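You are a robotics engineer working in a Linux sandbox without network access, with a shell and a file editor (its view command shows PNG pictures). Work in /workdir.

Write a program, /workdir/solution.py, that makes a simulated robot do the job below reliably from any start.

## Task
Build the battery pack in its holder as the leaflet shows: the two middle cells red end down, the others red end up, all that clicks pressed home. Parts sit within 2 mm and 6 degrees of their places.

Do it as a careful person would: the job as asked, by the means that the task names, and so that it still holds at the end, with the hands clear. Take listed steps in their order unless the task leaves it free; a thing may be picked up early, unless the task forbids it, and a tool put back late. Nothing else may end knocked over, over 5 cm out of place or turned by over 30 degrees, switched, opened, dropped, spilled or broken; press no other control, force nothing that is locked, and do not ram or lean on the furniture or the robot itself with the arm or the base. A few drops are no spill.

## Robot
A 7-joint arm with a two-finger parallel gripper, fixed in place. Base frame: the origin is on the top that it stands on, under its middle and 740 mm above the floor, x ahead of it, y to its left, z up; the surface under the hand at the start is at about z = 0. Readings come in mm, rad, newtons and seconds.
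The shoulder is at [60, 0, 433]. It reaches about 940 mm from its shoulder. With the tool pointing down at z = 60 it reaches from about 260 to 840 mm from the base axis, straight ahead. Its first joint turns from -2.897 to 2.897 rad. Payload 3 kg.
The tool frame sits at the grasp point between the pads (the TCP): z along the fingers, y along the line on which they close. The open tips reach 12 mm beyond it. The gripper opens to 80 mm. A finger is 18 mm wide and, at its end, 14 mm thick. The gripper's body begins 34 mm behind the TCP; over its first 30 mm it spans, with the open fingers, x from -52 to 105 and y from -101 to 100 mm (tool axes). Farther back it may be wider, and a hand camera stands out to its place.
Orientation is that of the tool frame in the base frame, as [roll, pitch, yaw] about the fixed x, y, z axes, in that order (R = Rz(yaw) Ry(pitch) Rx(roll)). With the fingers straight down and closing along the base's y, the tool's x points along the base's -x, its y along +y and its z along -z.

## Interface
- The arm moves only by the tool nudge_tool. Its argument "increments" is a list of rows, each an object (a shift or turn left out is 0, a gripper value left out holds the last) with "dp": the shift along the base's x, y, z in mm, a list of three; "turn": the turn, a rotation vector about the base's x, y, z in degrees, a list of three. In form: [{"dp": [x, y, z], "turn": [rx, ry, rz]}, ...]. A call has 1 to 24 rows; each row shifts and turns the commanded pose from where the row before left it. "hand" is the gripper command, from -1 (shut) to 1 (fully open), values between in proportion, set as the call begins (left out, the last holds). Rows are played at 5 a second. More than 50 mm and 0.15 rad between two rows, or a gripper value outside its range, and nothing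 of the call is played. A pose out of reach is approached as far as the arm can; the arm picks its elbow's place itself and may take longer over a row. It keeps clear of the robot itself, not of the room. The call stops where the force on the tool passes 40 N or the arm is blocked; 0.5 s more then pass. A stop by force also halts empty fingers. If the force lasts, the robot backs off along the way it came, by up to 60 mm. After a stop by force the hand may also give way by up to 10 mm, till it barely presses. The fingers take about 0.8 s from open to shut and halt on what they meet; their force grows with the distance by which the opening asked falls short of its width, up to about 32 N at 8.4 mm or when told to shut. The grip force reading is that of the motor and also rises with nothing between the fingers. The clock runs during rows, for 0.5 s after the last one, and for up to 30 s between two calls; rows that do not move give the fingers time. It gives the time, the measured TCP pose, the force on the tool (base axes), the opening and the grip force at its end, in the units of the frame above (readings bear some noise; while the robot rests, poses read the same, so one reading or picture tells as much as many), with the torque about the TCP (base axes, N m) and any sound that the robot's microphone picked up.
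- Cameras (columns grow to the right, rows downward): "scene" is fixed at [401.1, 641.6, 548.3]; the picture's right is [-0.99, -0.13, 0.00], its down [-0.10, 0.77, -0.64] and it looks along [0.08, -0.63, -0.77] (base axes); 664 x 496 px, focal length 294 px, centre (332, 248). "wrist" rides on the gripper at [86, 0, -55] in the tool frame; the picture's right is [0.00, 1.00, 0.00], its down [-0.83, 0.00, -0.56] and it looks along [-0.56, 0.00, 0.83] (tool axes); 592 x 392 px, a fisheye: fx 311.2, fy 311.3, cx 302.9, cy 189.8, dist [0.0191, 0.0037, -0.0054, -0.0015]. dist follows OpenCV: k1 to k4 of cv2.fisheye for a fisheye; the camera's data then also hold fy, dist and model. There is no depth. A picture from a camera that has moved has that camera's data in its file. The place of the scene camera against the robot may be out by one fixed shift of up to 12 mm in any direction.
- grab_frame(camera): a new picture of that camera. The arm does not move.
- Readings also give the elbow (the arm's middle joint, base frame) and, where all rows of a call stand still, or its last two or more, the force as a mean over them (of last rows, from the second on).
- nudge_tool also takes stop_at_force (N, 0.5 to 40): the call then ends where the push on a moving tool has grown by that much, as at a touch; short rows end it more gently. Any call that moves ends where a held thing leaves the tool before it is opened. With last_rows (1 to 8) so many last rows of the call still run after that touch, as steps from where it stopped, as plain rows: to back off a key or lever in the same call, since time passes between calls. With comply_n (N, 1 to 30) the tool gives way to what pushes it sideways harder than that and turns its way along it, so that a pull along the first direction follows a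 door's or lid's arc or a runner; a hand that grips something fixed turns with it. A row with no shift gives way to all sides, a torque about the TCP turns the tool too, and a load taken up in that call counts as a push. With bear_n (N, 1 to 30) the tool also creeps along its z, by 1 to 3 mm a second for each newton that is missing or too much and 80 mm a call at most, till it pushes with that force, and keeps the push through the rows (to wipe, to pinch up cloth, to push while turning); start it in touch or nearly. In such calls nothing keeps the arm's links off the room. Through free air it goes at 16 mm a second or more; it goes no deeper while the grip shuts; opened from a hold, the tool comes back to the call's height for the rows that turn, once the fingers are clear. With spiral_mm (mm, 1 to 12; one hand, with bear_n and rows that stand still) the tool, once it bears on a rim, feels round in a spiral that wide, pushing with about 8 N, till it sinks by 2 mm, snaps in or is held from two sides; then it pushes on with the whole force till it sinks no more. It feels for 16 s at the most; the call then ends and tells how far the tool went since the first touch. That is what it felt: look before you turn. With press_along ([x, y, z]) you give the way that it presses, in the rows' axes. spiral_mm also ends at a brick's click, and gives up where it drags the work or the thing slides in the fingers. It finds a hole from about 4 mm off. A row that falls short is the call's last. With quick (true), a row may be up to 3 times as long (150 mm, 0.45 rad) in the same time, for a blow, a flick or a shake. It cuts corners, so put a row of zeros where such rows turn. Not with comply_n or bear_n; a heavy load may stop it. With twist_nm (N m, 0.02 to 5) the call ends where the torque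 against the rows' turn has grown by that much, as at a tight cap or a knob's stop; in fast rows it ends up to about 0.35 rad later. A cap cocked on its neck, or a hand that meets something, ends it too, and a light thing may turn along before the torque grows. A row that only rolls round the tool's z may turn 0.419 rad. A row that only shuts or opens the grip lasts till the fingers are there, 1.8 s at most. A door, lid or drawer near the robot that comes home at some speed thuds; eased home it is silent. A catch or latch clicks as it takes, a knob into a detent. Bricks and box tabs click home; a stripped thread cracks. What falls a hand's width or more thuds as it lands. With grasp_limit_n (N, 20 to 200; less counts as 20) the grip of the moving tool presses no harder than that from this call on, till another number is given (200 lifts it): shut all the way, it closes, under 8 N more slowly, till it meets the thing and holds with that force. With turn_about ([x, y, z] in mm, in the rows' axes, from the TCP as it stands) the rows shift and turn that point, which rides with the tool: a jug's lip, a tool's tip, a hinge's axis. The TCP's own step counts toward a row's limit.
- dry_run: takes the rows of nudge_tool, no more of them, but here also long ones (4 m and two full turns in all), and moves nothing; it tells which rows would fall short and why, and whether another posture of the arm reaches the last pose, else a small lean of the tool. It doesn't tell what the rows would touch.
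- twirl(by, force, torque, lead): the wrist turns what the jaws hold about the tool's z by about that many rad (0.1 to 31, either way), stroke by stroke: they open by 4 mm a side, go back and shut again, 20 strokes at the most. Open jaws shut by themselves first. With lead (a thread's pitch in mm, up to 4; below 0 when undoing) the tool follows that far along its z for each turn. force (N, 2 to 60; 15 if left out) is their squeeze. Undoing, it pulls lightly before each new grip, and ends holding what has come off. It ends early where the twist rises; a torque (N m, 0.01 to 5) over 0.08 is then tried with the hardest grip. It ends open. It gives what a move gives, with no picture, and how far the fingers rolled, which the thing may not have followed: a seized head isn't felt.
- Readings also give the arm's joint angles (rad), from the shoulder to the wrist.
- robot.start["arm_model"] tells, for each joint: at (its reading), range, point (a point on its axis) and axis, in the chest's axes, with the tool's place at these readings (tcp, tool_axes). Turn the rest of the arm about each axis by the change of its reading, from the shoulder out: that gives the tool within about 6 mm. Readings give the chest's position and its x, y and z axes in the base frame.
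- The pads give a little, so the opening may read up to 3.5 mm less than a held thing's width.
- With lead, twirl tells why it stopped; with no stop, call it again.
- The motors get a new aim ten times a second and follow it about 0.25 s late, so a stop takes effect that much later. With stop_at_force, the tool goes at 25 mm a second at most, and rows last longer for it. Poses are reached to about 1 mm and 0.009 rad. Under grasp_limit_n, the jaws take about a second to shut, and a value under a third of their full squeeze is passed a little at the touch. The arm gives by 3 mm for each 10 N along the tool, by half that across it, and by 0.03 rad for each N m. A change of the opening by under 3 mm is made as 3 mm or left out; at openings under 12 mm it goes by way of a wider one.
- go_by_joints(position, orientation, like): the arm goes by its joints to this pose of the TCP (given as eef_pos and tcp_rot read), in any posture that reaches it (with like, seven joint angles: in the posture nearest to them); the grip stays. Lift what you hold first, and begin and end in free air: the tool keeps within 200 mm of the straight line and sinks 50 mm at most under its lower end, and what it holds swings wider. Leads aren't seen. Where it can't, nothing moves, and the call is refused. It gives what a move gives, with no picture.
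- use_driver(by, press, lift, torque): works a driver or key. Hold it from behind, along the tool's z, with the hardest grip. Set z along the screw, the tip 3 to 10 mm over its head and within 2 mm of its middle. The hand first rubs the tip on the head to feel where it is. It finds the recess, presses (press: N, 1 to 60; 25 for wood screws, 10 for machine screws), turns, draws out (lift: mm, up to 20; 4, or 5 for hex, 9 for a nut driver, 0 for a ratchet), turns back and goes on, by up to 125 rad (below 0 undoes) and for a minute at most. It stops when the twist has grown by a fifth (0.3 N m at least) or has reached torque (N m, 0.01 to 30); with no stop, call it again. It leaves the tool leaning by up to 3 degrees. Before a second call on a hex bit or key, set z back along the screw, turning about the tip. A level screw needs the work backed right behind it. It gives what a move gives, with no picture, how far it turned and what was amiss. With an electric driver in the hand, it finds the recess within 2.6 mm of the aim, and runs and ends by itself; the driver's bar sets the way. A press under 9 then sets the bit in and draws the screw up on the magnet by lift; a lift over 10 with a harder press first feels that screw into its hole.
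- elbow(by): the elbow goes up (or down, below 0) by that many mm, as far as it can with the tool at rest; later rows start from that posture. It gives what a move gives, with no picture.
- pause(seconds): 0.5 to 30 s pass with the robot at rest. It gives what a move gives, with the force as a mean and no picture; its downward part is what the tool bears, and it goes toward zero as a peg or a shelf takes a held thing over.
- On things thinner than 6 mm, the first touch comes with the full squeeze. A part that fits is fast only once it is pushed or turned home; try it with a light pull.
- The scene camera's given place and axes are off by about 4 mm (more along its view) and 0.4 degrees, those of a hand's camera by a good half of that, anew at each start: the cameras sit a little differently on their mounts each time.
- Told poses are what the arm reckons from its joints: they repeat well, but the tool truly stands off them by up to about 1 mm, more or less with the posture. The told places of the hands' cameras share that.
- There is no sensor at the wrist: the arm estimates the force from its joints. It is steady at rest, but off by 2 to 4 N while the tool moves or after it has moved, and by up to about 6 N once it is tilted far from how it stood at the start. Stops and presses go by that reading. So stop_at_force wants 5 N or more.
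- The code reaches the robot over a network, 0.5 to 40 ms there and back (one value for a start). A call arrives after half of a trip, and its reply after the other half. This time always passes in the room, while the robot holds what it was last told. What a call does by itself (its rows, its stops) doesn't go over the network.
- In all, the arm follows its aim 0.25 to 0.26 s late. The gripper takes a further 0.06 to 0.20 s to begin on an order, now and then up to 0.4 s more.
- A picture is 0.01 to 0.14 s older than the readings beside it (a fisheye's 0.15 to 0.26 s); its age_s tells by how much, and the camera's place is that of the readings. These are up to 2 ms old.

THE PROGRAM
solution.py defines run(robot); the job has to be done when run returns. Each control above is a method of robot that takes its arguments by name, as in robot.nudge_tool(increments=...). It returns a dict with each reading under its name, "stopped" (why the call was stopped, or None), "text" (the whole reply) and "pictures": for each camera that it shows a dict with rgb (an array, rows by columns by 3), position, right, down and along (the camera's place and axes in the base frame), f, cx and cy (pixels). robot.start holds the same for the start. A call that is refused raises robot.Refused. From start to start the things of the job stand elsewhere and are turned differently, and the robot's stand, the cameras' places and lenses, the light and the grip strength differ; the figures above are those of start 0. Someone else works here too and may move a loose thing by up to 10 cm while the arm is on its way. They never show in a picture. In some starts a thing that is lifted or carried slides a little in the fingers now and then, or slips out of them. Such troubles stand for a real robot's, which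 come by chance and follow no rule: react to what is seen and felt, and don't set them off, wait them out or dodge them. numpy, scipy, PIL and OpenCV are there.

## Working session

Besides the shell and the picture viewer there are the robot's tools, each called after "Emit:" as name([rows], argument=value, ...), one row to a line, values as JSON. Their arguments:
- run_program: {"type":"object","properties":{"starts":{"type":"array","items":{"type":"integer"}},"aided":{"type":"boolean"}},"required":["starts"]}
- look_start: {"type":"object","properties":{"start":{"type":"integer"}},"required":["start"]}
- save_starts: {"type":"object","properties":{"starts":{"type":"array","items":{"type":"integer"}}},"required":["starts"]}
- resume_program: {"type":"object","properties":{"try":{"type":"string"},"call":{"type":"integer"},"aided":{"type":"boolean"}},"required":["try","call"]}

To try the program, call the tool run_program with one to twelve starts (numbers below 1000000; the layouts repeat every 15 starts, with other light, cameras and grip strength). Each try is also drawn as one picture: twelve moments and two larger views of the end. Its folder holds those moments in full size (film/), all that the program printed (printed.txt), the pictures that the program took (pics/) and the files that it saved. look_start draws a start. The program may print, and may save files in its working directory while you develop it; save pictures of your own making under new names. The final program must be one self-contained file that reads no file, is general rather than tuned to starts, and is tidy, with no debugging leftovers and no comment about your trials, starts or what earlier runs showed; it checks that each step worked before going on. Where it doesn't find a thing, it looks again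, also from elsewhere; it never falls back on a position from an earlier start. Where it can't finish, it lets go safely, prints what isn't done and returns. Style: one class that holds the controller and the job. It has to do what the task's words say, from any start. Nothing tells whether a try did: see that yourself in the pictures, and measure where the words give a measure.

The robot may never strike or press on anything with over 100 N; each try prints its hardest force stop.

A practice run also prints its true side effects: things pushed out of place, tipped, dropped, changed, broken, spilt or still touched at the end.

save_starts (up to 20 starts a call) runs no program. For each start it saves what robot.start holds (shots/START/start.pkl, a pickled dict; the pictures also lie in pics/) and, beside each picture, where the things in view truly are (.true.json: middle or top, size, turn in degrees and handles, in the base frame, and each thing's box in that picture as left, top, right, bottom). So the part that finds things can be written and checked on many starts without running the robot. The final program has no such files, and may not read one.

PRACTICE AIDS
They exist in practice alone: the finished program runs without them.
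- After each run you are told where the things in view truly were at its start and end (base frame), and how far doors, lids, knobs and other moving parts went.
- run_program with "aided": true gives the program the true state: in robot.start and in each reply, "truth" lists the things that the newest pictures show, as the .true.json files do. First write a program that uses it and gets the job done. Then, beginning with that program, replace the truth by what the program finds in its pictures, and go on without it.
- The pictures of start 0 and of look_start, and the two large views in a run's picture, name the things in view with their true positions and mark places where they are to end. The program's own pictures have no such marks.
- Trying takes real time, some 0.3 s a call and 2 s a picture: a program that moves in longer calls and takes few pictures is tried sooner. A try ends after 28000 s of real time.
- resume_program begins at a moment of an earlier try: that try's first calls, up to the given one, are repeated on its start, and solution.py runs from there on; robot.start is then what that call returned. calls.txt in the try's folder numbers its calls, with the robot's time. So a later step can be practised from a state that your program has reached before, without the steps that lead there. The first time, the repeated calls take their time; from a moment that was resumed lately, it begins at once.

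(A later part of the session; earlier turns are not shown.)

```bash
cd /workdir; cat src/30_vision.py
```

```text
# ---------------------------------------------------------------- vision

def hue_table():
    """For every tint, how well it passes for each colour; the last column is for 'unknown'."""
    tints = (grid(range(80), range(64), range(16)) + .5) * [.04, .04, .2] + [-1.7, -1.6, 2.4]
    table = np.zeros((len(tints), len(HUES) + 1), "f")
    for k, strokes in enumerate(HUES.values()):
        for a, b, c, d, width, dark, bright in strokes:
            offset, line = tints[:, :2] - [a, b], np.array([c - a, d - b])
            off = norm(offset - np.clip(offset @ line / (line @ line), 0, 1)[:, None] * line, axis=1) / width
            beyond = np.maximum(np.maximum(dark - tints[:, 2], tints[:, 2] - bright) + .1, 0) / .2
            table[:, k] = np.maximum(table[:, k], 1 / (1 + off ** 4 + beyond ** 4))
    return table


LIKENESS = hue_table()


def make_view(picture, mount, hand):
    """A wrist picture, with the correction of the camera's mount and the hand as it stood."""
    told = hand[1] @ pose(np.c_[Y, np.cross(SIGHT, Y), SIGHT], CAMERA)
    rgb = picture["rgb"].astype("f")
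    red, green, blue = cv2.split(np.log(cv2.GaussianBlur(rgb, (0, 0), .7) + 12))
    a, b, v = (np.clip(x, 0, n - 1).astype(np.int32) for x, n in (
        ((red - green + 1.7) / .04, 80), ((blue - green + 1.6) / .04, 64), (((red + green + blue) / 3 - 2.4) / .2, 16)))
    clear = np.pad(np.ones(np.subtract(green.shape, 6), bool), 3)
    return SimpleNamespace(told=told, T=told @ mount, rgb=rgb, tint=(a * 64 + b) * 16 + v, clear=clear, hand=hand,
                           f=np.array([picture["f"], picture["fy"]], "f"), dist=[float(k) for k in picture["dist"]],
                           c=np.array([picture["cx"], picture["cy"]], "f"), layers={})


def project(view, points):
    """Pixels of points in the fisheye picture."""
    d = (points - view.T[:3, 3].astype(points.dtype)) @ view.T[:3, :3].astype(points.dtype)
    r = np.hypot(d[..., 0], d[..., 1]) + 1e-6
    t = np.minimum(np.arctan2(r, d[..., 2]), 1.3)
    s, (a, b, c, e) = t * t, view.dist
    return d[..., :2] * (t * (1 + s * (a + s * (b + s * (c + s * e)))) / r)[..., None] * view.f + view.c


def rays_of(view, pixels):
    """Unit rays, in the base frame, through pixels."""
    m = (pixels - view.c) / view.f
    r, (a, b, c, e) = norm(m, axis=-1, keepdims=True) + 1e-9, view.dist
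    t = r
    for _ in range(3):
        t = r / (1 + t ** 2 * (a + t ** 2 * (b + t ** 2 * (c + t ** 2 * e))))
    return np.concatenate([m / r * np.sin(t), np.cos(t)], -1) @ view.T[:3, :3].T


def lookup(image, pixels):
    """The image's values at the nearest pixels; its border stands for all outside."""
    return image[np.clip(pixels[..., 1] + .5, 0, image.shape[0] - 1).astype(np.int32),
                 np.clip(pixels[..., 0] + .5, 0, image.shape[1] - 1).astype(np.int32)]


def model_edges(shape, T, view, others):
    """The edges of a shape that show in a view, with the colours expected on their two sides."""
    eye = apply(inv(T), view.T[:3, 3])
    points = [shape.rims]
    for i, (x, y, w, h, r, z0, z1) in enumerate(shape.size):
        heights = np.arange(z0 + shape.step / 2, z1, shape.step)
        if z1 - z0 > 2:
            corners = np.array([x, y]) + grid([-1, 1], [-1, 1]) * [w / 2 - r, h / 2 - r]
            back = eye[:2] - corners
            towards, spread = np.arctan2(back[:, 1], back[:, 0]), np.arccos(np.minimum(r / norm(back, axis=1), 1))
            for sign in (-1, 1):
                n = np.c_[np.cos(towards + sign * spread), np.sin(towards + sign * spread)]
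                k = (n * (corners - [x, y])).sum(1).argmax()
                points.append([[*(corners[k] + r * n[k]), z, 0, 0, 1, i] for z in heights])
    local = np.vstack([p for p in points if len(p)])
    where, along = apply(T, local[:, :3]), local[:, 3:6] @ T[:3, :3].T
    pixel = project(view, where)
    tangent = project(view, where + .5 * along) - pixel
    reach = norm(where - view.T[:3, 3], axis=1)
    keep = lookup(view.clear, pixel) & (norm(tangent, axis=1) > 40 / reach)
    local, where, pixel, tangent, reach = (a[keep] for a in (local, where, pixel, unit(tangent), reach))
    normal = tangent[:, ::-1] * [1, -1]
    offset = normal * np.clip(.35 * view.f[0] / reach, .3, 1)[:, None]
    rays = rays_of(view, np.vstack([pixel - offset, pixel + offset]))
    depth, slab, facet = (a.reshape(2, -1) for a in cast(shape, T, view.T[:3, 3], rays))
    colour = np.where(np.isfinite(depth), shape.colour[slab], -1)
    slack = np.where(local[:, 5] > 0, 3 / (norm(np.cross(rays[:len(local)], T[:3, 2]), axis=1) + .05), 2.2)
    keep = (abs(depth - reach).min(0) < slack) & (depth.min(0) > reach - slack)
    for other, at in others + [view.hand]:
        behind, slab, _ = (a.reshape(2, -1) for a in cast(other, at, view.T[:3, 3], rays))
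        keep &= behind.min(0) > reach - 3
        colour = np.where(behind < depth, other.colour[slab], colour)
    far = np.minimum(depth, 1e4)
    crease = (abs(far[0] - far[1]) > 4) | ((FACETS[facet[0]] * FACETS[facet[1]]).sum(1) < .5)
    plain = colour[0] == colour[1]
    keep &= ~plain | crease
    return SimpleNamespace(local=local[keep], where=where[keep], pixel=pixel[keep], normal=normal[keep],
                           colour=colour[:, keep], plain=plain[keep])


def find_edges(shape, T, view, others, span):
    """Model edges with the picture's edge strength up to span pixels to either side of each."""
    e = model_edges(shape, T, view, others)
    if len(e.pixel) < 8:
        return None
    offsets = np.arange(-span - 2, span + 2.1, .5)
    line = e.pixel[:, None] + offsets[:, None] * e.normal[:, None]
    aside = (e.normal[:, ::-1] * [1, -1])[:, None]
    profile = sum(cv2.remap(view.rgb, (line + k * aside).astype("f"), None, cv2.INTER_CUBIC,
                            borderMode=cv2.BORDER_REPLICATE) for k in (-1, 0, 1)) / 3
    slope = profile[:, 5:-3] + profile[:, 6:-2] - profile[:, 3:-5] - profile[:, 2:-6]
    slope /= 2 * np.sqrt(profile[:, 4:-4].max(2, keepdims=True).clip(0) / 128 + .1)
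    e.offsets, e.slope = offsets[4:-4], norm(slope - .4 * slope.mean(2, keepdims=True), axis=2)
    e.strength = e.slope / (e.slope + 14)
    tint = lookup(view.tint, line)
    first, second = (LIKENESS[tint, c[:, None]] for c in e.colour)
    change = (first[:, :-8] - first[:, 8:] + second[:, 8:] - second[:, :-8]) / (e.colour >= 0).sum(0)[:, None]
    e.strength *= np.where(e.plain[:, None], 1, np.clip(.55 + change, .15, 1))
    peak = np.zeros(e.slope.shape, bool)
    peak[:, 1:-1] = (e.slope[:, 1:-1] >= e.slope[:, :-2]) & (e.slope[:, 1:-1] > e.slope[:, 2:])
    e.strength *= peak & lookup(view.clear, line[:, 4:-4])
    before, after = np.roll(e.slope, 1, 1), np.roll(e.slope, -1, 1)
    e.place = e.offsets + .25 * np.clip((after - before) / (2 * e.slope - before - after + 1e-6), -1, 1)
    e.gain = np.stack([((project(view, e.where + .1 * a) - e.pixel) * e.normal).sum(1) * 10 for a in (X, Y, Z)], 1)
    return e


def match_edges(e, expected, spread):
    """For each model edge, the offset of the likeliest picture edge and the weight to give it."""
    liking = e.strength * np.exp(-.5 * ((e.place - expected[:, None]) / spread) ** 2)
    rows, best = np.arange(len(liking)), liking.argmax(1)
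    return e.place[rows, best], liking[rows, best] * e.strength[rows, best] * np.where(e.plain, .2, 1)


def search_edges(terms, weight, wanted, span):
    """The step that lays most model edges on picture edges, by a shrinking random search within the prior."""
    rng, spread, best = np.random.default_rng(0), np.linalg.cholesky(inv(weight)), np.array([wanted, 0 * wanted])
    for shrink in np.geomspace(1.3, .1, 6):
        steps = np.vstack([best, best[np.arange(600) % len(best)] + rng.normal(size=(600, len(wanted))) @ spread.T * shrink])
        score = -.5 * ((steps - wanted) @ weight * (steps - wanted)).sum(1)
        for e, J in terms:
            soft = grey_dilation(e.strength, structure=-np.linspace(-.8, .8, 2 * int(2 + span * shrink / 3) + 1)[None] ** 2)
            columns = np.clip((steps @ J.T + span) * 2 + .5, 0, 4 * span).astype(int)
            score += soft[np.arange(len(J)), columns] @ np.where(e.plain, .4, 1) * min(1, 200 / len(J))
        best = steps[np.argsort(-score)[:int(4 + 20 * shrink)]]
    return best[0]


def solve_edges(terms, weight, wanted, span):
    """Least squares over (edges, Jacobian) terms and a prior, while the matches are narrowed down."""
    x = search_edges(terms, weight, wanted, span) if span > 6 else np.zeros(len(weight))
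    for spread in np.geomspace(np.clip(span / 2, 1, 3), np.clip(span / 6, .7, 1.5), 5):
        H, b = weight, weight @ wanted
        for e, J in terms:
            offset, w = match_edges(e, J @ x, spread)
            w = w * 2 / spread ** 2 * min(1, 150 / len(w))
            H, b = H + J.T @ (J * w[:, None]), b + J.T @ (w * offset)
        x = np.linalg.solve(H, b)
    return x


def fit(shape, T, views, others, prior, sigma, spans=(6, 4, 3), axes=np.eye(3), pivot=None):
    """The pose near T whose edges best match the views, given a prior pose and its spreads along and about axes."""
    scaled = np.kron(np.eye(2), axes) / np.r_[sigma[:3], np.radians(sigma[3:])]
    pivot = shape.middle if pivot is None else pivot
    for span in spans:
        about = apply(T, pivot)
        edges = [find_edges(shape, T, view, others, span) for view in views]
        terms = [(e, np.hstack([e.gain, np.cross(e.where - about, e.gain)])) for e in edges if e]
        wanted = np.r_[apply(prior, pivot) - about, rotvec(prior[:3, :3] @ T[:3, :3].T)]
        T = nudged(T, solve_edges(terms, scaled @ scaled.T, wanted, span), about)
    return T


def edge_support(shape, T, views, others):
    """The share of a shape's expected edges that the views show."""
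    found, expected = 0, 3
    for e in filter(None, (find_edges(shape, T, view, others, 2) for view in views)):
        weight = np.where(e.plain, .2, 1)
        found += weight @ np.minimum(e.strength * np.exp(-.5 * e.place ** 2) / .5, 1).max(1)
        expected += weight.sum()
    return found / expected


def backdrop(view, others):
    """The depth and colour that the known things give each block of 3 x 3 pixels."""
    pixels = grid(np.arange(1, view.rgb.shape[0] + 1, 3), np.arange(1, view.rgb.shape[1] + 1, 3))[:, ::-1]
    depth, colour = np.full(len(pixels), 1e4), np.full(len(pixels), -1)
    for shape, T in others + [view.hand]:
        key = id(shape), T.tobytes(), view.T.tobytes()
        if key not in view.layers:
            if view.layers.get("for") is not view.T:
                view.layers = {"for": view.T, "rays": rays_of(view, pixels)}
            reach, slab, _ = cast(shape, T, view.T[:3, 3], view.layers["rays"])
            hit = np.flatnonzero(np.isfinite(reach))
            view.layers[key] = hit, reach[hit], shape.colour[slab[hit]]
        hit, reach, paint = view.layers[key]
        nearer = reach < depth[hit]
        depth[hit[nearer]], colour[hit[nearer]] = reach[nearer], paint[nearer]
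    rows = len(range(1, view.rgb.shape[0] + 1, 3))
    depth, colour = (a.reshape(rows, -1).repeat(3, 0).repeat(3, 1)[:view.rgb.shape[0], :view.rgb.shape[1]]
                     for a in (depth.astype("f"), colour))
    return SimpleNamespace(view=view, depth=np.where(view.clear, cv2.erode(depth, np.ones((3, 3))), 0), colour=colour,
                           explained=cv2.dilate(LIKENESS[view.tint, colour], np.ones((3, 3))))


def template(shape, direction):
    """Sample points of a shape seen from a direction: a group for each colour and one just outside it."""
    if direction not in shape.templates:
        way, halo, n = unit(np.array(direction, float)), 3 + .08 * shape.radius, 64
        across = unit(np.cross(way, [.6, .8, .01]))
        eye, ticks = shape.middle + 400 * way, np.linspace(-1, 1, n) * (shape.radius + halo)
        rays = unit(shape.middle + grid(ticks, ticks) @ [across, np.cross(way, across)] - eye)
        depth, slab, _ = cast(shape, np.eye(4), eye, rays)
        gap, nearest = distance_transform_edt(np.isinf(depth).reshape(n, n), ticks[1] - ticks[0], return_indices=True)
        gap, nearest = gap.ravel(), (nearest[0] * n + nearest[1]).ravel()
        points, colour = eye + rays * depth[nearest, None], shape.colour[slab[nearest]]
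        groups = [np.flatnonzero((gap == 0) & (colour == c)) for c in np.unique(shape.colour)]
        weight = np.sqrt([len(g) * (len(g) > 3) for g in groups]) + 1e-6
        groups.append(np.flatnonzero((gap > .3 * halo) & (gap < halo)))
        picks = np.array([g[(np.arange(40) * .618 % 1 * len(g)).astype(int)] if len(g) else np.zeros(40, int)
                          for g in groups])
        shape.templates[direction] = (np.nan_to_num(points[picks]).astype("f"), colour[picks],
                                      np.r_[.6 * weight / weight.sum(), .4])
    return shape.templates[direction]


def agreement(shape, R, middles, backdrops):
    """For many poses of a shape (turns R, middles), how well its colours match the views, from 0 to 1."""
    total, count = np.zeros(len(R)), np.full(len(R), 1e-3)
    for back in backdrops:
        view = back.view
        to_eye = view.T[:3, 3] - middles
        rows = np.flatnonzero((abs(project(view, middles) - view.c) < view.c + 15).all(1))
        if not len(rows):
            continue
        directions, which = np.unique(np.rint(3 * unit(np.einsum("hij,hi->hj", R[rows], to_eye[rows]))).astype(int),
                                      axis=0, return_inverse=True)
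        points, colour, weight = (np.array(a)[which] for a in zip(*(template(shape, tuple(d)) for d in directions)))
        points = ((points - shape.middle.astype("f")) @ R[rows, None].transpose(0, 1, 3, 2).astype("f")
                  + middles[rows, None, None].astype("f"))
        pixel = project(view, points)
        at = lookup(np.arange(view.tint.size, dtype=np.int32).reshape(view.tint.shape), pixel)
        seen = (back.depth.take(at) > norm(points - view.T[:3, 3].astype("f"), axis=-1) - 8).astype("f")
        like = LIKENESS[view.tint.take(at), colour]
        taken = back.colour.take(at) == colour
        like[:, -1] = 1 - like[:, -1]
        seen[:, -1] *= ~taken[:, -1]
        like[:, :-1] *= 1 - .4 * taken[:, :-1]
        share = ((like * seen).sum(2) + .5) / (seen.sum(2) + 1)
        shown = (np.average(seen.mean(2)[:, :-1], 1, weight[:, :-1])) ** 2
        closeness, weight = (300 / norm(to_eye[rows], axis=1)) ** 2, weight * (seen.mean(2) + .1) ** .5
        total[rows] += closeness * shown * np.exp((weight * np.log(share)).sum(1) / weight.sum(1))
        count[rows] += closeness * (shown + .03)
    return total / count


def anneal(shape, T, backdrops, spread, rng):
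    """The best colour match that a shrinking random search finds around T, and its score."""
    R, middles = T[None, :3, :3], apply(T, shape.middle)[None]
    for shrink in np.geomspace(1, .15, 7):
        parent = np.arange(160) % len(R)
        step = rng.normal(size=(160, 6)) * spread * shrink * (np.arange(160) >= len(R))[:, None]
        R, middles = Rotation.from_rotvec(np.radians(step[:, 3:])).as_matrix() @ R[parent], middles[parent] + step[:, :3]
        score = agreement(shape, R, middles, backdrops)
        best = np.argsort(-score)[:10]
        R, middles = R[best], middles[best]
    return pose(R[0], middles[0] - R[0] @ shape.middle), score.max()


def candidates(shape, rests, places, backdrops, count):
    """The likeliest distinct poses of a shape that lies, in one of its rests, at or just over one of the places."""
    marked = np.zeros(len(places))
    middles = places + Z * (4 - bottom(shape, pose(rests[0], -rests[0] @ shape.middle)))
    for back in backdrops:
        own = LIKENESS[:, np.unique(shape.colour)].max(1) * (1 - LIKENESS[:, 0])
        size = int(shape.radius * .5) + 3
        density = cv2.blur(own[back.view.tint] * (1 - back.explained) * back.view.clear, (size, size))
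        marked += lookup(density * back.view.clear, project(back.view, middles)) > .17
    yaws = np.arange(0, 360, 24)
    turns = np.array([turn(Z, yaw) @ R for R in rests for yaw in (yaws[:1] if is_round(shape, R) else yaws)])
    heights = -(np.einsum("hj,pj->hp", turns[:, 2], shape.skin - shape.middle)).min(1)
    place, which, lift = grid(np.flatnonzero(marked >= min(2, len(backdrops))), range(len(turns)), (0, 12)).astype(int).T
    R, middles = turns[which], places[place] + np.outer(heights[which] + lift, Z)
    score = np.concatenate([agreement(shape, R[i:i + 3000], middles[i:i + 3000], backdrops)
                            for i in range(0, len(R), 3000)] + [[]])
    found = []
    while len(found) < count and score.max(initial=0) > .3:
        k = score.argmax()
        found.append(pose(R[k], middles[k] - R[k] @ shape.middle))
        score[norm(middles - middles[k], axis=1) < max(.9 * np.sort(shape.high - shape.low)[1], 14)] = 0
    return found


def find_leaflet(holder, views):
    """The pose behind the holder in which the leaflet's lower edges best part it from the green of the bench."""
    poses = np.array([holder @ pose(turn(Z, yaw) @ turn(X, -29), (x, y, 2))
                      for x, y, yaw in grid(range(-200, 201, 8), range(170, 321, 6), range(-14, 15, 2))])
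    score = 0
    for side in SIDES:
        points = np.vstack([grid([-210 - 8 * side, 210 + 8 * side], [0], range(10, 130, 12)),
                            grid(range(-190, 191, 20), [0], [-8 * side])])
        points = (points @ poses[:, :3, :3].transpose(0, 2, 1) + poses[:, None, :3, 3]).astype("f")
        score += side * sum(lookup(LIKENESS[view.tint, 0] * view.clear, project(view, points)).mean(1) for view in views)
    return poses[score.argmax()]


def calibrate(shape, T, views):
    """The camera's true place on the hand, and the pose of a thing that stands on the bench, from many views of it."""
    T, mount = shifted(level(shape, T), -Z * T[2, 3]), np.eye(4)
    alone = [fit(shape, T, [view], [], T, [6, 6, 2, .2, .2, 1.5], (20, 8, 3)) for view in views]
    slack = np.array([(T - P)[:3, 3] for P in alone])
    for span in (4, 4, 3, 3):
        terms = []
        for j, view in enumerate(views):
            view.T = shifted(view.told @ mount, slack[j])
            e = find_edges(shape, T, view, [], span)
            if e:
                J = np.zeros((len(e.gain), 12 + slack.size))
                J[:, :6] = -np.hstack([e.gain @ view.T[:3, :3], np.cross(e.where - view.T[:3, 3], e.gain) @ view.T[:3, :3]])
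                J[:, 6:12] = np.hstack([e.gain, np.cross(e.where - T[:3, 3], e.gain)])
                J[:, 12 + 3 * j:15 + 3 * j] = -e.gain
                terms.append((e, J))
        sigma = np.r_[[2.5] * 3, [.004] * 3, 10, 10, 1, .002, .002, 1, [.5] * slack.size]
        wanted = np.r_[-mount[:3, 3], -rotvec(mount[:3, :3]), 0, 0, -T[2, 3], np.cross(T[:3, 2], Z), -slack.ravel()]
        x = solve_edges(terms, np.diag(sigma ** -2), wanted, span)
        mount = mount @ pose(Rotation.from_rotvec(x[3:6]).as_matrix(), x[:3])
        T, slack = nudged(T, x[6:12], T[:3, 3]), slack + x[12:].reshape(-1, 3)
    for view in views:
        view.T = view.told @ mount
    return mount, T


def quality(shape, T, backdrops, others):
    """How well both the colours and the edges bear a pose out, from 0 to 1."""
    colours = agreement(shape, T[None, :3, :3], apply(T, shape.middle)[None], backdrops)[0]
    return colours * edge_support(shape, T, [back.view for back in backdrops], others)


def facing(mark, T, view):
    """How squarely a view faces a mark."""
    return unit(apply(inv(T), view.T[:3, 3]) - mark.rows.mean((0, 1))) @ mark.axis


def contrast(mark, T, views):
    """How strongly the views show a pattern at the place of a mark."""
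    total = 0
    for view in views:
        profile = np.log(lookup(view.rgb, project(view, apply(T, mark.rows))).mean((1, 2)) + 10)
        total += (profile[2:] - profile[:-2]).std() * (facing(mark, T, view) > .3)
    return total


def nearest_views(backdrops, point, count):
    """Those that show a point best."""
    def cost(back):
        reach = norm(point - back.view.T[:3, 3])
        pixel = project(back.view, point)
        return reach + .3 * norm(pixel - back.view.c) + 1e4 * (lookup(back.depth, pixel) < reach - 40)
    return [back for back in sorted(backdrops, key=cost)[:count] if cost(back) < 1e4]


def refine(shape, guesses, backdrops, others, rng, rests=None, leaning=False):
    """Fits a shape around rough poses, each also turned by quarters: (quality, pose), the best first."""
    rough, results, reach = [], [], 2 + shape.radius / 10
    for T in guesses:
        near, flat = nearest_views(backdrops, apply(T, shape.middle), 3), level(shape, T)
        for start, tilt in [(flat, 0), (T, 12)][:1 + leaning]:
            for P in variants(shape, start, [flat] + (rests or [])):
                spread = [reach, reach, 4, tilt, tilt, 0 if is_round(shape, P) else 12]
                rough.append((*anneal(shape, P, near, spread, rng), near, tilt))
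    rough.sort(key=lambda r: -r[1])
    for T, score, near, tilt in rough[:20 if rests else 12]:
        if score > .75 * rough[0][1]:
            T = fit(shape, T, [back.view for back in near], others, T, [5, 5, 5, tilt + .1, tilt + .1, 10], (5, 3))
            doubt = .003 * tilt + .06 * max(overlap(shape, T, others) - 4, 0)
            results.append((quality(shape, T, near, others) - doubt, T))
    return sorted(results, key=lambda result: -result[0])
```

```bash
cd /workdir; cat src/40_arm.py src/50_grasps.py; sed -n 1,330p src/60_builder.py
```

```text
# ---------------------------------------------------------------- kinematics

def make_arm(start):
    model, chest = start["arm_model"], pose(np.transpose(start["chest axes"]), start["chest position"])
    axes = unit(np.array(model["axis"]) @ chest[:3, :3].T)
    home = chest @ pose(Rotation.from_matrix(np.transpose(model["tool_axes"])).as_matrix(), model["tcp"])
    low, high = np.transpose(model["range"]) + [[.06], [-.05]]
    low[3] = .56
    return SimpleNamespace(at=np.array(model["at"]), low=low, high=high, points=apply(chest, model["point"]),
                           axes=axes, cross=np.cross(np.eye(3), axes[:, None]), home=home)


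def forward(arm, q):
    """For rows of joint angles: the tool's poses, and a point on each joint's axis and its direction."""
    T, points, axes = np.tile(np.eye(4), (len(q), 1, 1)), [], []
    for point, axis, K, a in zip(arm.points, arm.axes, arm.cross, (q - arm.at).T[:, :, None, None]):
        points.append(T[:, :3, :3] @ point + T[:, :3, 3])
        axes.append(T[:, :3, :3] @ axis)
        T[:, :3, :3] = T[:, :3, :3] @ (np.eye(3) + np.sin(a) * K + (1 - np.cos(a)) * (K @ K))
        T[:, :3, 3] = points[-1] - T[:, :3, :3] @ point
    return T @ arm.home, np.stack(points, 1), np.stack(axes, 1)


def inverse(arm, poses, seed=None):
    """Joint angles for poses of the tool, with the elbow up, and whether they reach them."""
    if seed is None:
        heading = np.arctan2(poses[:, 1, 3], poses[:, 0, 3] - arm.points[0, 0])
        yaw = np.arctan2(-poses[:, 0, 1], poses[:, 1, 1])
        q, middle = np.tile([0, .5, 0, 2, 0, .7, 0], (len(poses), 1)), (arm.low[6] + arm.high[6]) / 2
        q[:, 0], q[:, 6] = heading, (heading - yaw - middle + np.pi) % (2 * np.pi) - np.pi + middle
    else:
        q = np.broadcast_to(seed, (len(poses), 7))
    ease, rounds = np.array([1, 1, .35, 1, 1, 1, 1]), 40 if seed is None else 14
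    for k in range(rounds):
        T, points, axes = forward(arm, q)
        error = np.hstack([(poses - T)[:, :3, 3] / 300, np.cross(T[:, :3, :3], poses[:, :3, :3], axis=1).sum(2) / 2])
        J = np.concatenate([np.cross(axes, T[:, None, :3, 3] - points) / 300, axes], 2).transpose(0, 2, 1) * ease
        wish = -q * [0, 0, .5, 0, .05, 0, 0] * (k < rounds - 14)
        rest = np.linalg.solve(J @ J.transpose(0, 2, 1) + 1e-3 * np.eye(6), error[..., None] - J @ wish[..., None])
        step = ((J.transpose(0, 2, 1) @ rest)[..., 0] + wish) * ease
        q = np.clip(q + step / np.maximum(1, abs(step).max(1, keepdims=True) / .3), arm.low, arm.high)
    return q, (norm(error, axis=1) < .003) & ((T * poses)[:, :3, :3].sum((1, 2)) > 2)


def tool_turn(heading, tilt=0):
    """The fingers down and the camera looking along a heading; a tilt swings the fingers that way."""
    return turn(Z, heading) @ turn(Y, -tilt) @ np.diag([-1., 1, -1])


def pinches(name, T, floor):
    """The ways to pinch a part from above: tool poses in the part's frame, with their width and merit."""
    shape, found = SHAPES[name], []
    for x, y, w, h, r, z0, z1 in [s[1:] for s in HANDLES.get(name, [])] or shape.size[:1]:
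        centre, half, curved = np.array([x, y, (z0 + z1) / 2]), np.array([w, h, z1 - z0]) / 2, h == 2 * r
        for axis in FACETS[:24] if curved else FACETS[[0, 6, 12, 18, 24, 25]]:
            width = w if curved else 2 * half @ abs(axis)
            if width > 76 or abs(T[2, :3] @ axis) > .47:
                continue
            first = X if axis[2] else Z
            second = np.cross(axis, first)
            extent = half @ abs(first), 1.5 if curved else half @ abs(second) - .5 * r
            face = grid(*[(np.arange(n) + .5) / n * 2 - 1 for n in np.clip(np.int32(extent) * 4, 4, 40)]) * extent
            patch = 4 * np.prod(extent) / len(face) * (3 if curved else 1)
            for swing in np.arange(0, 360, 7.5):
                c, s = np.cos(np.radians(swing)), np.sin(np.radians(swing))
                along, across = c * first + s * second, c * second - s * first
                if T[2, :3] @ along > -.48:
                    continue
                u, v = face @ [-s, c], face @ [c, s]
                offsets = np.unique(np.round(np.linspace(-1, 1, 9) * u.max() / 3)) * 3
                under, up = abs(u - offsets[:, None]) < 8.7, T[2, :3]
                depth = np.where(under, v, 99).min(1)[:, None] + [3, 4, 5.5, 7, 9, 11, 13, 16, 20, 25] - 12.6
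                tips = (apply(T, centre)[2] + offsets * (up @ across) + 12.3 * (up @ along) - 9 * abs(up @ across)
                        - (width / 2 + 20) * abs(up @ axis))
                depth = np.c_[depth, (tips - floor - 1.2) / -(up @ along)]
                firm = under * np.clip((10 - abs(u - offsets[:, None])) / 4, .5, 1)
                area = patch * (firm[:, None] * (abs(v - depth[..., None] - 2) < 10.2)).sum(2)
                i, j = np.nonzero((area > 3) & (depth <= depth[:, -1:]))
                G = np.tile(pose(np.c_[across, axis, along]), (len(i), 1, 1))
                G[:, :3, 3] = centre + np.outer(offsets[i], across) + np.outer(depth[i, j], along)
                lever = abs((G[:, :3, 3] - shape.middle) @ across)
                merit = .6 * np.log(np.minimum(area[i, j], 200)) - lever / 50 - abs(offsets[i]) / 60 - .5 * (width > 70)
                found.append((G, np.full(len(i), width), np.full(len(i), swing), merit + T[2, :3] @ -along))
    return [np.concatenate(column) for column in zip(*found)]


# ---------------------------------------------------------------- the controller and the job

class PackBuilder:
    """Finds the parts with the wrist camera and builds the pack from them, checking each step."""

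    def __init__(self, robot):
        self.robot, self.arm, self.rng = robot, make_arm(robot.start), np.random.default_rng(0)
        self.mount, self.held, self.bench = np.eye(4), None, 0.
        self.things = [SimpleNamespace(name=name, shape=SHAPES[name], T=None, last=None, sure=True,
                                       loose=name not in FURNITURE) for name in SEARCH_ORDER]
        self.holder, self.leaflet = self.named("holder")[0], self.named("leaflet")[0]
        self.named("plinth")[0].T = np.eye(4)
        self.read(robot.start)
        self.aim = self.tcp

    def named(self, name):
        return [thing for thing in self.things if thing.name == name]

    def known(self, *without):
        return [t for t in self.things if t.T is not None and not any(t is other for other in without)]

    def loose(self, *without):
        return [thing for thing in self.known(*without) if thing.loose]

    def scenery(self, *without):
        return [(thing.shape, thing.T) for thing in self.known(*without)]

    # ------------------------------------------------------------ moving

    def read(self, reply):
        self.reply, self.q, self.opening = reply, np.array(reply["joint angles"]), reply["gripper_width"]
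        self.tcp = pose(Rotation.from_euler("xyz", reply["tcp_rot"]).as_matrix(), reply["eef_pos"])
        if self.held:
            self.held.T = self.tcp @ self.held.in_hand

    def call(self, control, **arguments):
        """Works a control of the robot; tells why it stopped early, if it did."""
        self.read(getattr(self.robot, control)(**arguments))
        thing, stopped = self.held, self.reply["stopped"]
        if thing and (self.opening < thing.width - 2.5 or "left the tool" in (stopped or "")):
            self.held, self.aim = None, self.tcp
            self.forget(thing)
            raise RuntimeError(f"the {thing.name} slipped out of the fingers")
        return stopped

    def slide(self, T, speed=150, **options):
        """Goes to a pose in a straight line; tells whether nothing stopped it."""
        shift, spin = T[:3, 3] - self.aim[:3, 3], np.degrees(rotvec(T[:3, :3] @ self.aim[:3, :3].T))
        count = int(max(norm(shift) / (speed / 5), norm(spin) / 6)) + 1
        rows = [{"dp": (shift / count).tolist(), "turn": (spin / count).tolist()}] * count
        stopped = any(self.call("nudge_tool", increments=rows[i:i + 24], **options) for i in range(0, count, 24))
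        way = unit(shift)
        self.aim = shifted(T, way * (way @ (self.tcp[:3, 3] - T[:3, 3]))) if stopped else T
        return not stopped

    def grip(self, opening, **options):
        self.call("nudge_tool", increments=[{"dp": [0, 0, 0]}] * 3, hand=min(opening, 80) / 40 - 1, **options)

    def hand(self):
        return hand_shape(round(self.opening), round(self.opening))

    def obstacles(self, around, *without, reach=330):
        """Surface points of the known things near a place."""
        points = np.vstack([apply(T, shape.skin) for shape, T in self.scenery(self.held, *without)])
        return points[norm(points[:, :2] - around[:2], axis=1) < reach]

    def reach(self, poses, seed=None):
        """Joint angles for poses, and whether the arm gets there clear of the leaflet and the wall."""
        q, good = inverse(self.arm, poses, seed)
        return q, good & self.arm_clear(q)

    def arm_clear(self, q):
        if self.holder.T is None:
            return np.ones(len(q), bool)
        tool, joints, _ = forward(self.arm, q)
        elbow, wrist = joints[:, 3], joints[:, 5]
        balls = np.stack([elbow, (elbow + wrist) / 2, (elbow + 3 * wrist) / 4, wrist, joints[:, 6], tool[:, :3, 3]], 1)
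        good = (apply(inv(self.holder.T), balls)[..., 1] < WALL - 110).all(1)
        for thing in self.leaflet, self.named("plinth")[0]:
            if thing.T is not None:
                good &= (distance(thing.shape, apply(inv(thing.T), balls[:, 2:5])) > 75).all(1)
        return good

    def room(self, poses, most, floor=0):
        """How near the hand and what it holds come to the bench or to other things, at each pose."""
        points = self.obstacles(poses[len(poses) // 2, :3, 3], reach=2000)
        bodies = [(self.hand(), poses)] + ([(self.held.shape, poses @ self.held.in_hand)] if self.held else [])
        points = points[points[:, 2] > min(bottom(shape, at).min() for shape, at in bodies) - most]
        return np.min([np.minimum(clearance(shape, at, points, most), bottom(shape, at) - floor) for shape, at in bodies], 0)

    def travel(self, T):
        """Goes to a pose in free air by the joints, rising on the way as far as is needed."""
        (goal,), _ = inverse(self.arm, T[None])
        least = 18. if self.held or norm((T - self.tcp)[:2, 3]) < 40 else 80.
        for height in (0, 60, 90, 120, 150, 190, 230, 280, 340, 420):
            ends = np.array([shifted(P, Z * max(height - P[2, 3], 0)) for P in (self.tcp, T)])
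            (up, over), _ = inverse(self.arm, ends, np.array([self.q, goal]))
            path = np.linspace(up, over, int(abs(over - up).max() / .04) + 3)
            if self.room(forward(self.arm, path)[0], 18., least - 18).min() >= 18 and self.arm_clear(path).all():
                break
        stops = [up] * int(height > self.tcp[2, 3] + 1) + [*np.linspace(up, over, int(abs(over - up)[:6].max() / .8) + 2)[1:]]
        for q in stops + [goal] * int(height > T[2, 3] + 1):
            self.swing(q)

    def swing(self, q):
        """Goes to a posture, or at least to the tool's pose in it."""
        T = forward(self.arm, q[None])[0][0]
        try:
            stopped = self.call("go_by_joints", position=T[:3, 3].tolist(), like=q.tolist(),
                                orientation=Rotation.from_matrix(T[:3, :3]).as_euler("xyz").tolist())
            self.aim = self.tcp if stopped else T
        except self.robot.Refused:
            stopped = not self.slide(T, 80)
        if stopped:
            raise RuntimeError(f"the arm was stopped on its way: {self.reply['stopped']}")

    # ------------------------------------------------------------ looking

    def look(self):
        self.call("pause", seconds=.5)
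        picture = self.robot.grab_frame(camera="wrist")["pictures"]["wrist"]
        return make_view(picture, self.mount, (self.hand(), self.tcp))

    def look_at(self, point, distance, heading=None, tilt=-10, unlike=None, side=None):
        """A picture of a point from about this distance, heading and tilt, from unlike another view, or from a side."""
        radial = np.degrees(np.arctan2(point[1], point[0] - 60))
        turns, tilts, ranges = grid(np.arange(-150, 181, 30), np.arange(-58, 39, 12), [1, 1.25, 1.6]).T
        R = np.array([tool_turn(radial + a, b) for a, b in zip(turns, tilts)])
        eyes = point - R @ SIGHT * distance * ranges[:, None]
        poses, ways = np.array([pose(r, eye - r @ CAMERA) for r, eye in zip(R, eyes)]), unit(eyes - point)
        q, good = self.reach(poses)
        good &= self.room(poses, 30.) >= 30
        cost = abs(tilts - tilt) / 20 + 4 * ranges + abs(q - self.q).sum(1) / 3 + 100 * ~good
        for shape, T in self.scenery():
            if shape.radius > 30 and overlap(SHAPES["cap"], pose(p=point), [(shape, T)]) < 1:
                cost += 6 * (cast(shape, T, point, ways)[0] < distance)
        if heading is not None:
            cost += abs(turns - heading) / 10
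        if unlike:
            cost += 15 * np.maximum(ways @ unit(unlike.T[:3, 3] - point) - .75, 0)
        if side is not None:
            cost += 20 * np.maximum(.65 - ways @ side, 0)
        if cost.min() < 100:
            self.travel(poses[cost.argmin()])
        return self.look()

    def look_twice(self, point, distance=185, tilt=-10):
        first = self.look_at(point, distance, tilt=tilt)
        return [first, self.look_at(point, distance, tilt=tilt, unlike=first)]

    def forget(self, thing):
        if thing.T is not None:
            thing.T, thing.last, thing.sure = None, apply(thing.T, thing.shape.middle), False

    def find(self, name, views, around=None):
        """Searches views for the missing things of a name; one that got lost may lie any way up."""
        shape = SHAPES[name]
        for _ in range(3):
            missing, others = [thing for thing in self.named(name) if thing.T is None], self.scenery()
            if not missing:
                return
            before, usual = len(missing), all(thing.sure for thing in missing)
            rests, backdrops = RESTS[name][:1] if usual else RESTS[name], [backdrop(view, others) for view in views]
            guesses = candidates(shape, rests, self.places(shape, around), backdrops, 2 * len(missing) + 1)
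            for score, T in refine(shape, guesses, backdrops, others, self.rng, None, name in LEANING or not usual):
                if missing and score > LEAST.get(name, .4) and overlap(shape, T, self.scenery()) < 8:
                    missing.pop().T = T
            if len(missing) == before:
                return

    def places(self, shape, around=None):
        """A grid of the places, on the bench and on the pack, where a shape may lie."""
        gap = np.clip(np.sort(shape.high - shape.low)[1] / 3.5, 5, 18)
        if self.holder.T is None:
            places = grid(np.arange(0, 850, gap), np.arange(-800, 800, gap), [0])
            return places[abs(norm(places, axis=1) - 550) < 270]
        places = apply(self.holder.T, grid(np.arange(-600, 600, gap), np.arange(-240, 330, gap), [0]))
        for thing in self.known():
            if thing.name in ("plinth", "leaflet", "bin"):
                places = places[distance(thing.shape, apply(inv(thing.T), places + 80 * Z)) > 0]
        pack = np.vstack([apply(t.T, t.shape.skin) for t in self.known() if not t.loose and t.shape.radius < 80])
        tops = places[norm(places - self.holder.T[:3, 3], axis=1) < 50]
        tops[:, 2] = [pack[norm(pack[:, :2] - top[:2], axis=1) < 8, 2].max(initial=0) for top in tops]
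        places = np.vstack([places, tops[tops[:, 2] > 18]])
        return places if around is None else places[norm((places - around)[:, :2], axis=1) < 190]

    def find_holder(self):
        """Finds the holder and the leaflet behind it, and calibrates the camera on the holder."""
        self.slide(shifted(self.tcp, Z * max(400 - self.tcp[2, 3], 0)))
        views = []
        for headings, tilt in ((60, 0, -60), -8), ((-90, -30, 30, 90), -20):
            if self.holder.T is None:
                for heading in headings:
                    self.travel(pose(tool_turn(heading, tilt), (430, 0, 430)))
                    views.append(self.look())
                self.find("holder", views)
        if self.holder.T is None:
            raise RuntimeError("the holder was not found")
        middle = self.holder.T[:3, 3]
        views.append(self.look_at(apply(self.holder.T, (0, 120, 0)), 480, tilt=-34))
        self.leaflet.T, self.named("bin")[0].T = find_leaflet(self.holder.T, views), self.holder.T
        for heading, tilt, distance in (90, 2, 230), (90, -34, 240), (0, -34, 240), (0, 2, 230), (-90, -34, 240), (-90, 2, 230):
            views.append(self.look_at(middle, distance, heading, tilt))
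        self.mount, self.holder.T = calibrate(self.holder.shape, self.holder.T, views)
        self.bench = self.holder.T[2, 3]

    def survey(self, distance=400):
        """Searches pictures of the whole bench for all that is missing or no longer where it was."""
        spots = [(x, y * s) for s, x in zip(SIDES * 2, (-375, -125, 125, 375)) for y in (-105, 105)]
        views = [self.look_at(apply(self.holder.T, (x, y + 10, 0)), distance, tilt=-28) for x, y in spots]
        for thing in self.loose():
            others = self.scenery(thing)
            near = nearest_views([backdrop(view, others) for view in views], apply(thing.T, thing.shape.middle), 3)
            if quality(thing.shape, thing.T, near, others) < .6 * LEAST.get(thing.name, .4):
                self.forget(thing)
        for name in dict.fromkeys(SEARCH_ORDER):
            self.find(name, views)

    def search(self, thing):
        """Looks for a thing round where it was last, then all over the bench."""
        self.forget(thing)
        if thing.last is not None:
            self.find(thing.name, self.look_twice(thing.last * [1, 1, 0], 330, -28), thing.last)
        for distance in 330, 400:
            if thing.T is None:
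                self.survey(distance)
                thing.sure = False
        if thing.T is None:
            raise RuntimeError(f"the {thing.name} was not found")

    def identify(self, thing, views):
        """Fits a thing anew to close views, in each way that it may lie; tells whether they bear it out."""
        shape, others, rests = thing.shape, self.scenery(thing), None if thing.sure else RESTS[thing.name]
        results = refine(shape, [thing.T], [backdrop(view, others) for view in views], others, self.rng, rests, True)
        if not results or results[0][0] < LEAST.get(thing.name, .4):
            return False
        T, mark = results[0][1], MARKS.get(thing.name)
        if mark:
            twin = T @ nudged(np.eye(4), np.r_[0, 0, 0, np.pi * mark.axis], shape.middle)
            T = max(T, twin, key=lambda P: contrast(mark, P, views))
        thing.T = self.levelled(thing, T, views)
        return True

    def locate(self, thing):
        """Measures a loose thing's pose from close by, from two sides and from that of its mark."""
        mark = MARKS.get(thing.name)
        for _ in range(3):
            if thing.T is not None:
                middle = apply(thing.T, thing.shape.middle)
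                views = self.look_twice(middle)
                while self.identify(thing, views):
                    side = thing.T[:3, :3] @ mark.axis if mark else -Z
                    if side[2] < -.7 or len(views) > 4 or any(facing(mark, thing.T, view) > .4 for view in views):
                        thing.sure = not mark
                        return
                    views.append(self.look_at(middle, 185, side=side))
            self.search(thing)
        raise RuntimeError(f"the {thing.name} could not be made out")

    def levelled(self, thing, T, views):
        """A pose fitted anew as lying flat, if it nearly does."""
        shape, flat = thing.shape, level(thing.shape, T)
        if angle(flat, T) > 3.5:
            return T
        above = bottom(shape, flat) - self.bench
        prior, spread = (shifted(flat, -Z * above), .3) if above < 2.5 else (flat, 2)
        return fit(shape, flat, views, self.scenery(thing), prior, [3, 3, spread, .1, .1, 5], (3, 2))

    # ------------------------------------------------------------ planning

    def hand_room(self, poses, widths, gaps, points):
        """How near fingers that close on these widths, and the padded hand, come to the bench or the points."""
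        room = np.zeros(len(poses))
        for width, gap in {*zip(widths, gaps)}:
            hand, these = hand_shape(round(width) + 3, min(round(width + 2 * gap), 80), 4), (widths == width) & (gaps == gap)
            room[these] = np.minimum(clearance(hand, poses[these], points, 6.), 2 * (bottom(hand, poses[these]) - self.bench))
        return room

    def usable(self, thing, G, widths, merit, ignore=(), judge=None):
        """Those of the best pinches that the hand can take where the thing lies: (row, gap, worth), best first."""
        points, own = self.obstacles(thing.T[:3, 3], thing, *ignore), apply(thing.T, thing.shape.skin)
        order = np.argsort(-merit)
        order = order[bottom(hand_shape(0, 0, 4), thing.T @ G[order]) > self.bench + 1]
        for chunk in np.array_split(order, len(order) // 400 + 1):
            poses = thing.T @ G[chunk]
            q, good = self.reach(poses)
            chunk, poses, q = chunk[good], poses[good], q[good]
            good = self.reach(poses @ pose(p=-Z * BACK), q)[1]
            good[good] = self.hand_room(poses[good], widths[chunk[good]], np.full(good.sum(), 4), own) > .8
            rows, gaps, poses, q = (np.repeat(a[good], 2, 0) for a in (chunk, np.zeros(len(chunk)), poses, q))
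            gaps[:] = np.resize([6, 3], len(gaps))
            room = self.hand_room(poses, widths[rows], gaps, points)
            limit = np.minimum(q - self.arm.low, self.arm.high - q).min(1, initial=.3)
            worth = merit[rows] + .25 * np.log(np.maximum(room, .01)) + gaps / 20 + limit - abs(q - self.q).sum(1) / 30
            worth[room < 1] = -np.inf
            if judge and np.isfinite(worth).any():
                worth[np.isfinite(worth)] += judge(rows[np.isfinite(worth)])
            best = [(rows[k], gaps[k], worth[k]) for k in np.argsort(-worth) if np.isfinite(worth[k])]
            if best:
                return best
        return []

    def plan_insertion(self, thing, task, ignore=()):
        """A grasp with which the thing can go straight to its seat, if there is one."""
        G, widths, _, merit = pinches(thing.name, thing.T, self.bench)
        seats = np.array([self.holder.T @ task.seat @ pose(turn(Z, yaw)) for yaw in task.yaws])
        tilts = np.degrees(np.arccos(np.clip(-G[:, :3, 2] @ task.seat[2, :3], -1, 1)))
        keep = (tilts < task.tilt + 1) & (G[:, :3, :3] @ SIGHT @ task.seat[2, :3] < -.6)
        if task.tilt < 45:
            keep &= norm(G[:, :2, 3], axis=1) < (26 if thing.name == "board" else 4)
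        G, widths, merit, chosen = G[keep], widths[keep], (merit - tilts / 40)[keep], {}
        points = self.obstacles(seats[0, :3, 3], thing, *ignore)

        def judge(rows):
            unique, back = np.unique(rows, return_inverse=True)
            poses = (seats @ G[unique, None]).reshape(-1, 4, 4)
            poses[:, 2, 3] += task.early
            q, good = self.reach(poses)
            room = np.zeros(len(poses))
            room[good] = self.hand_room(poses[good], widths[unique].repeat(len(seats))[good], np.full(good.sum(), 3.5), points)
            worth = np.where(room > .9, .25 * np.log(np.clip(room, .01, 3)) - abs(q[:, 6] - .5) / 20, -np.inf)
            worth = worth.reshape(len(unique), -1)
            chosen.update(zip(unique, worth.argmax(1)))
            return worth.max(1)[back]

        for row, gap, _ in self.usable(thing, G, widths, merit, ignore, judge)[:1]:
            return SimpleNamespace(G=G[row], width=widths[row], gap=gap, place=seats[chosen[row]])
```

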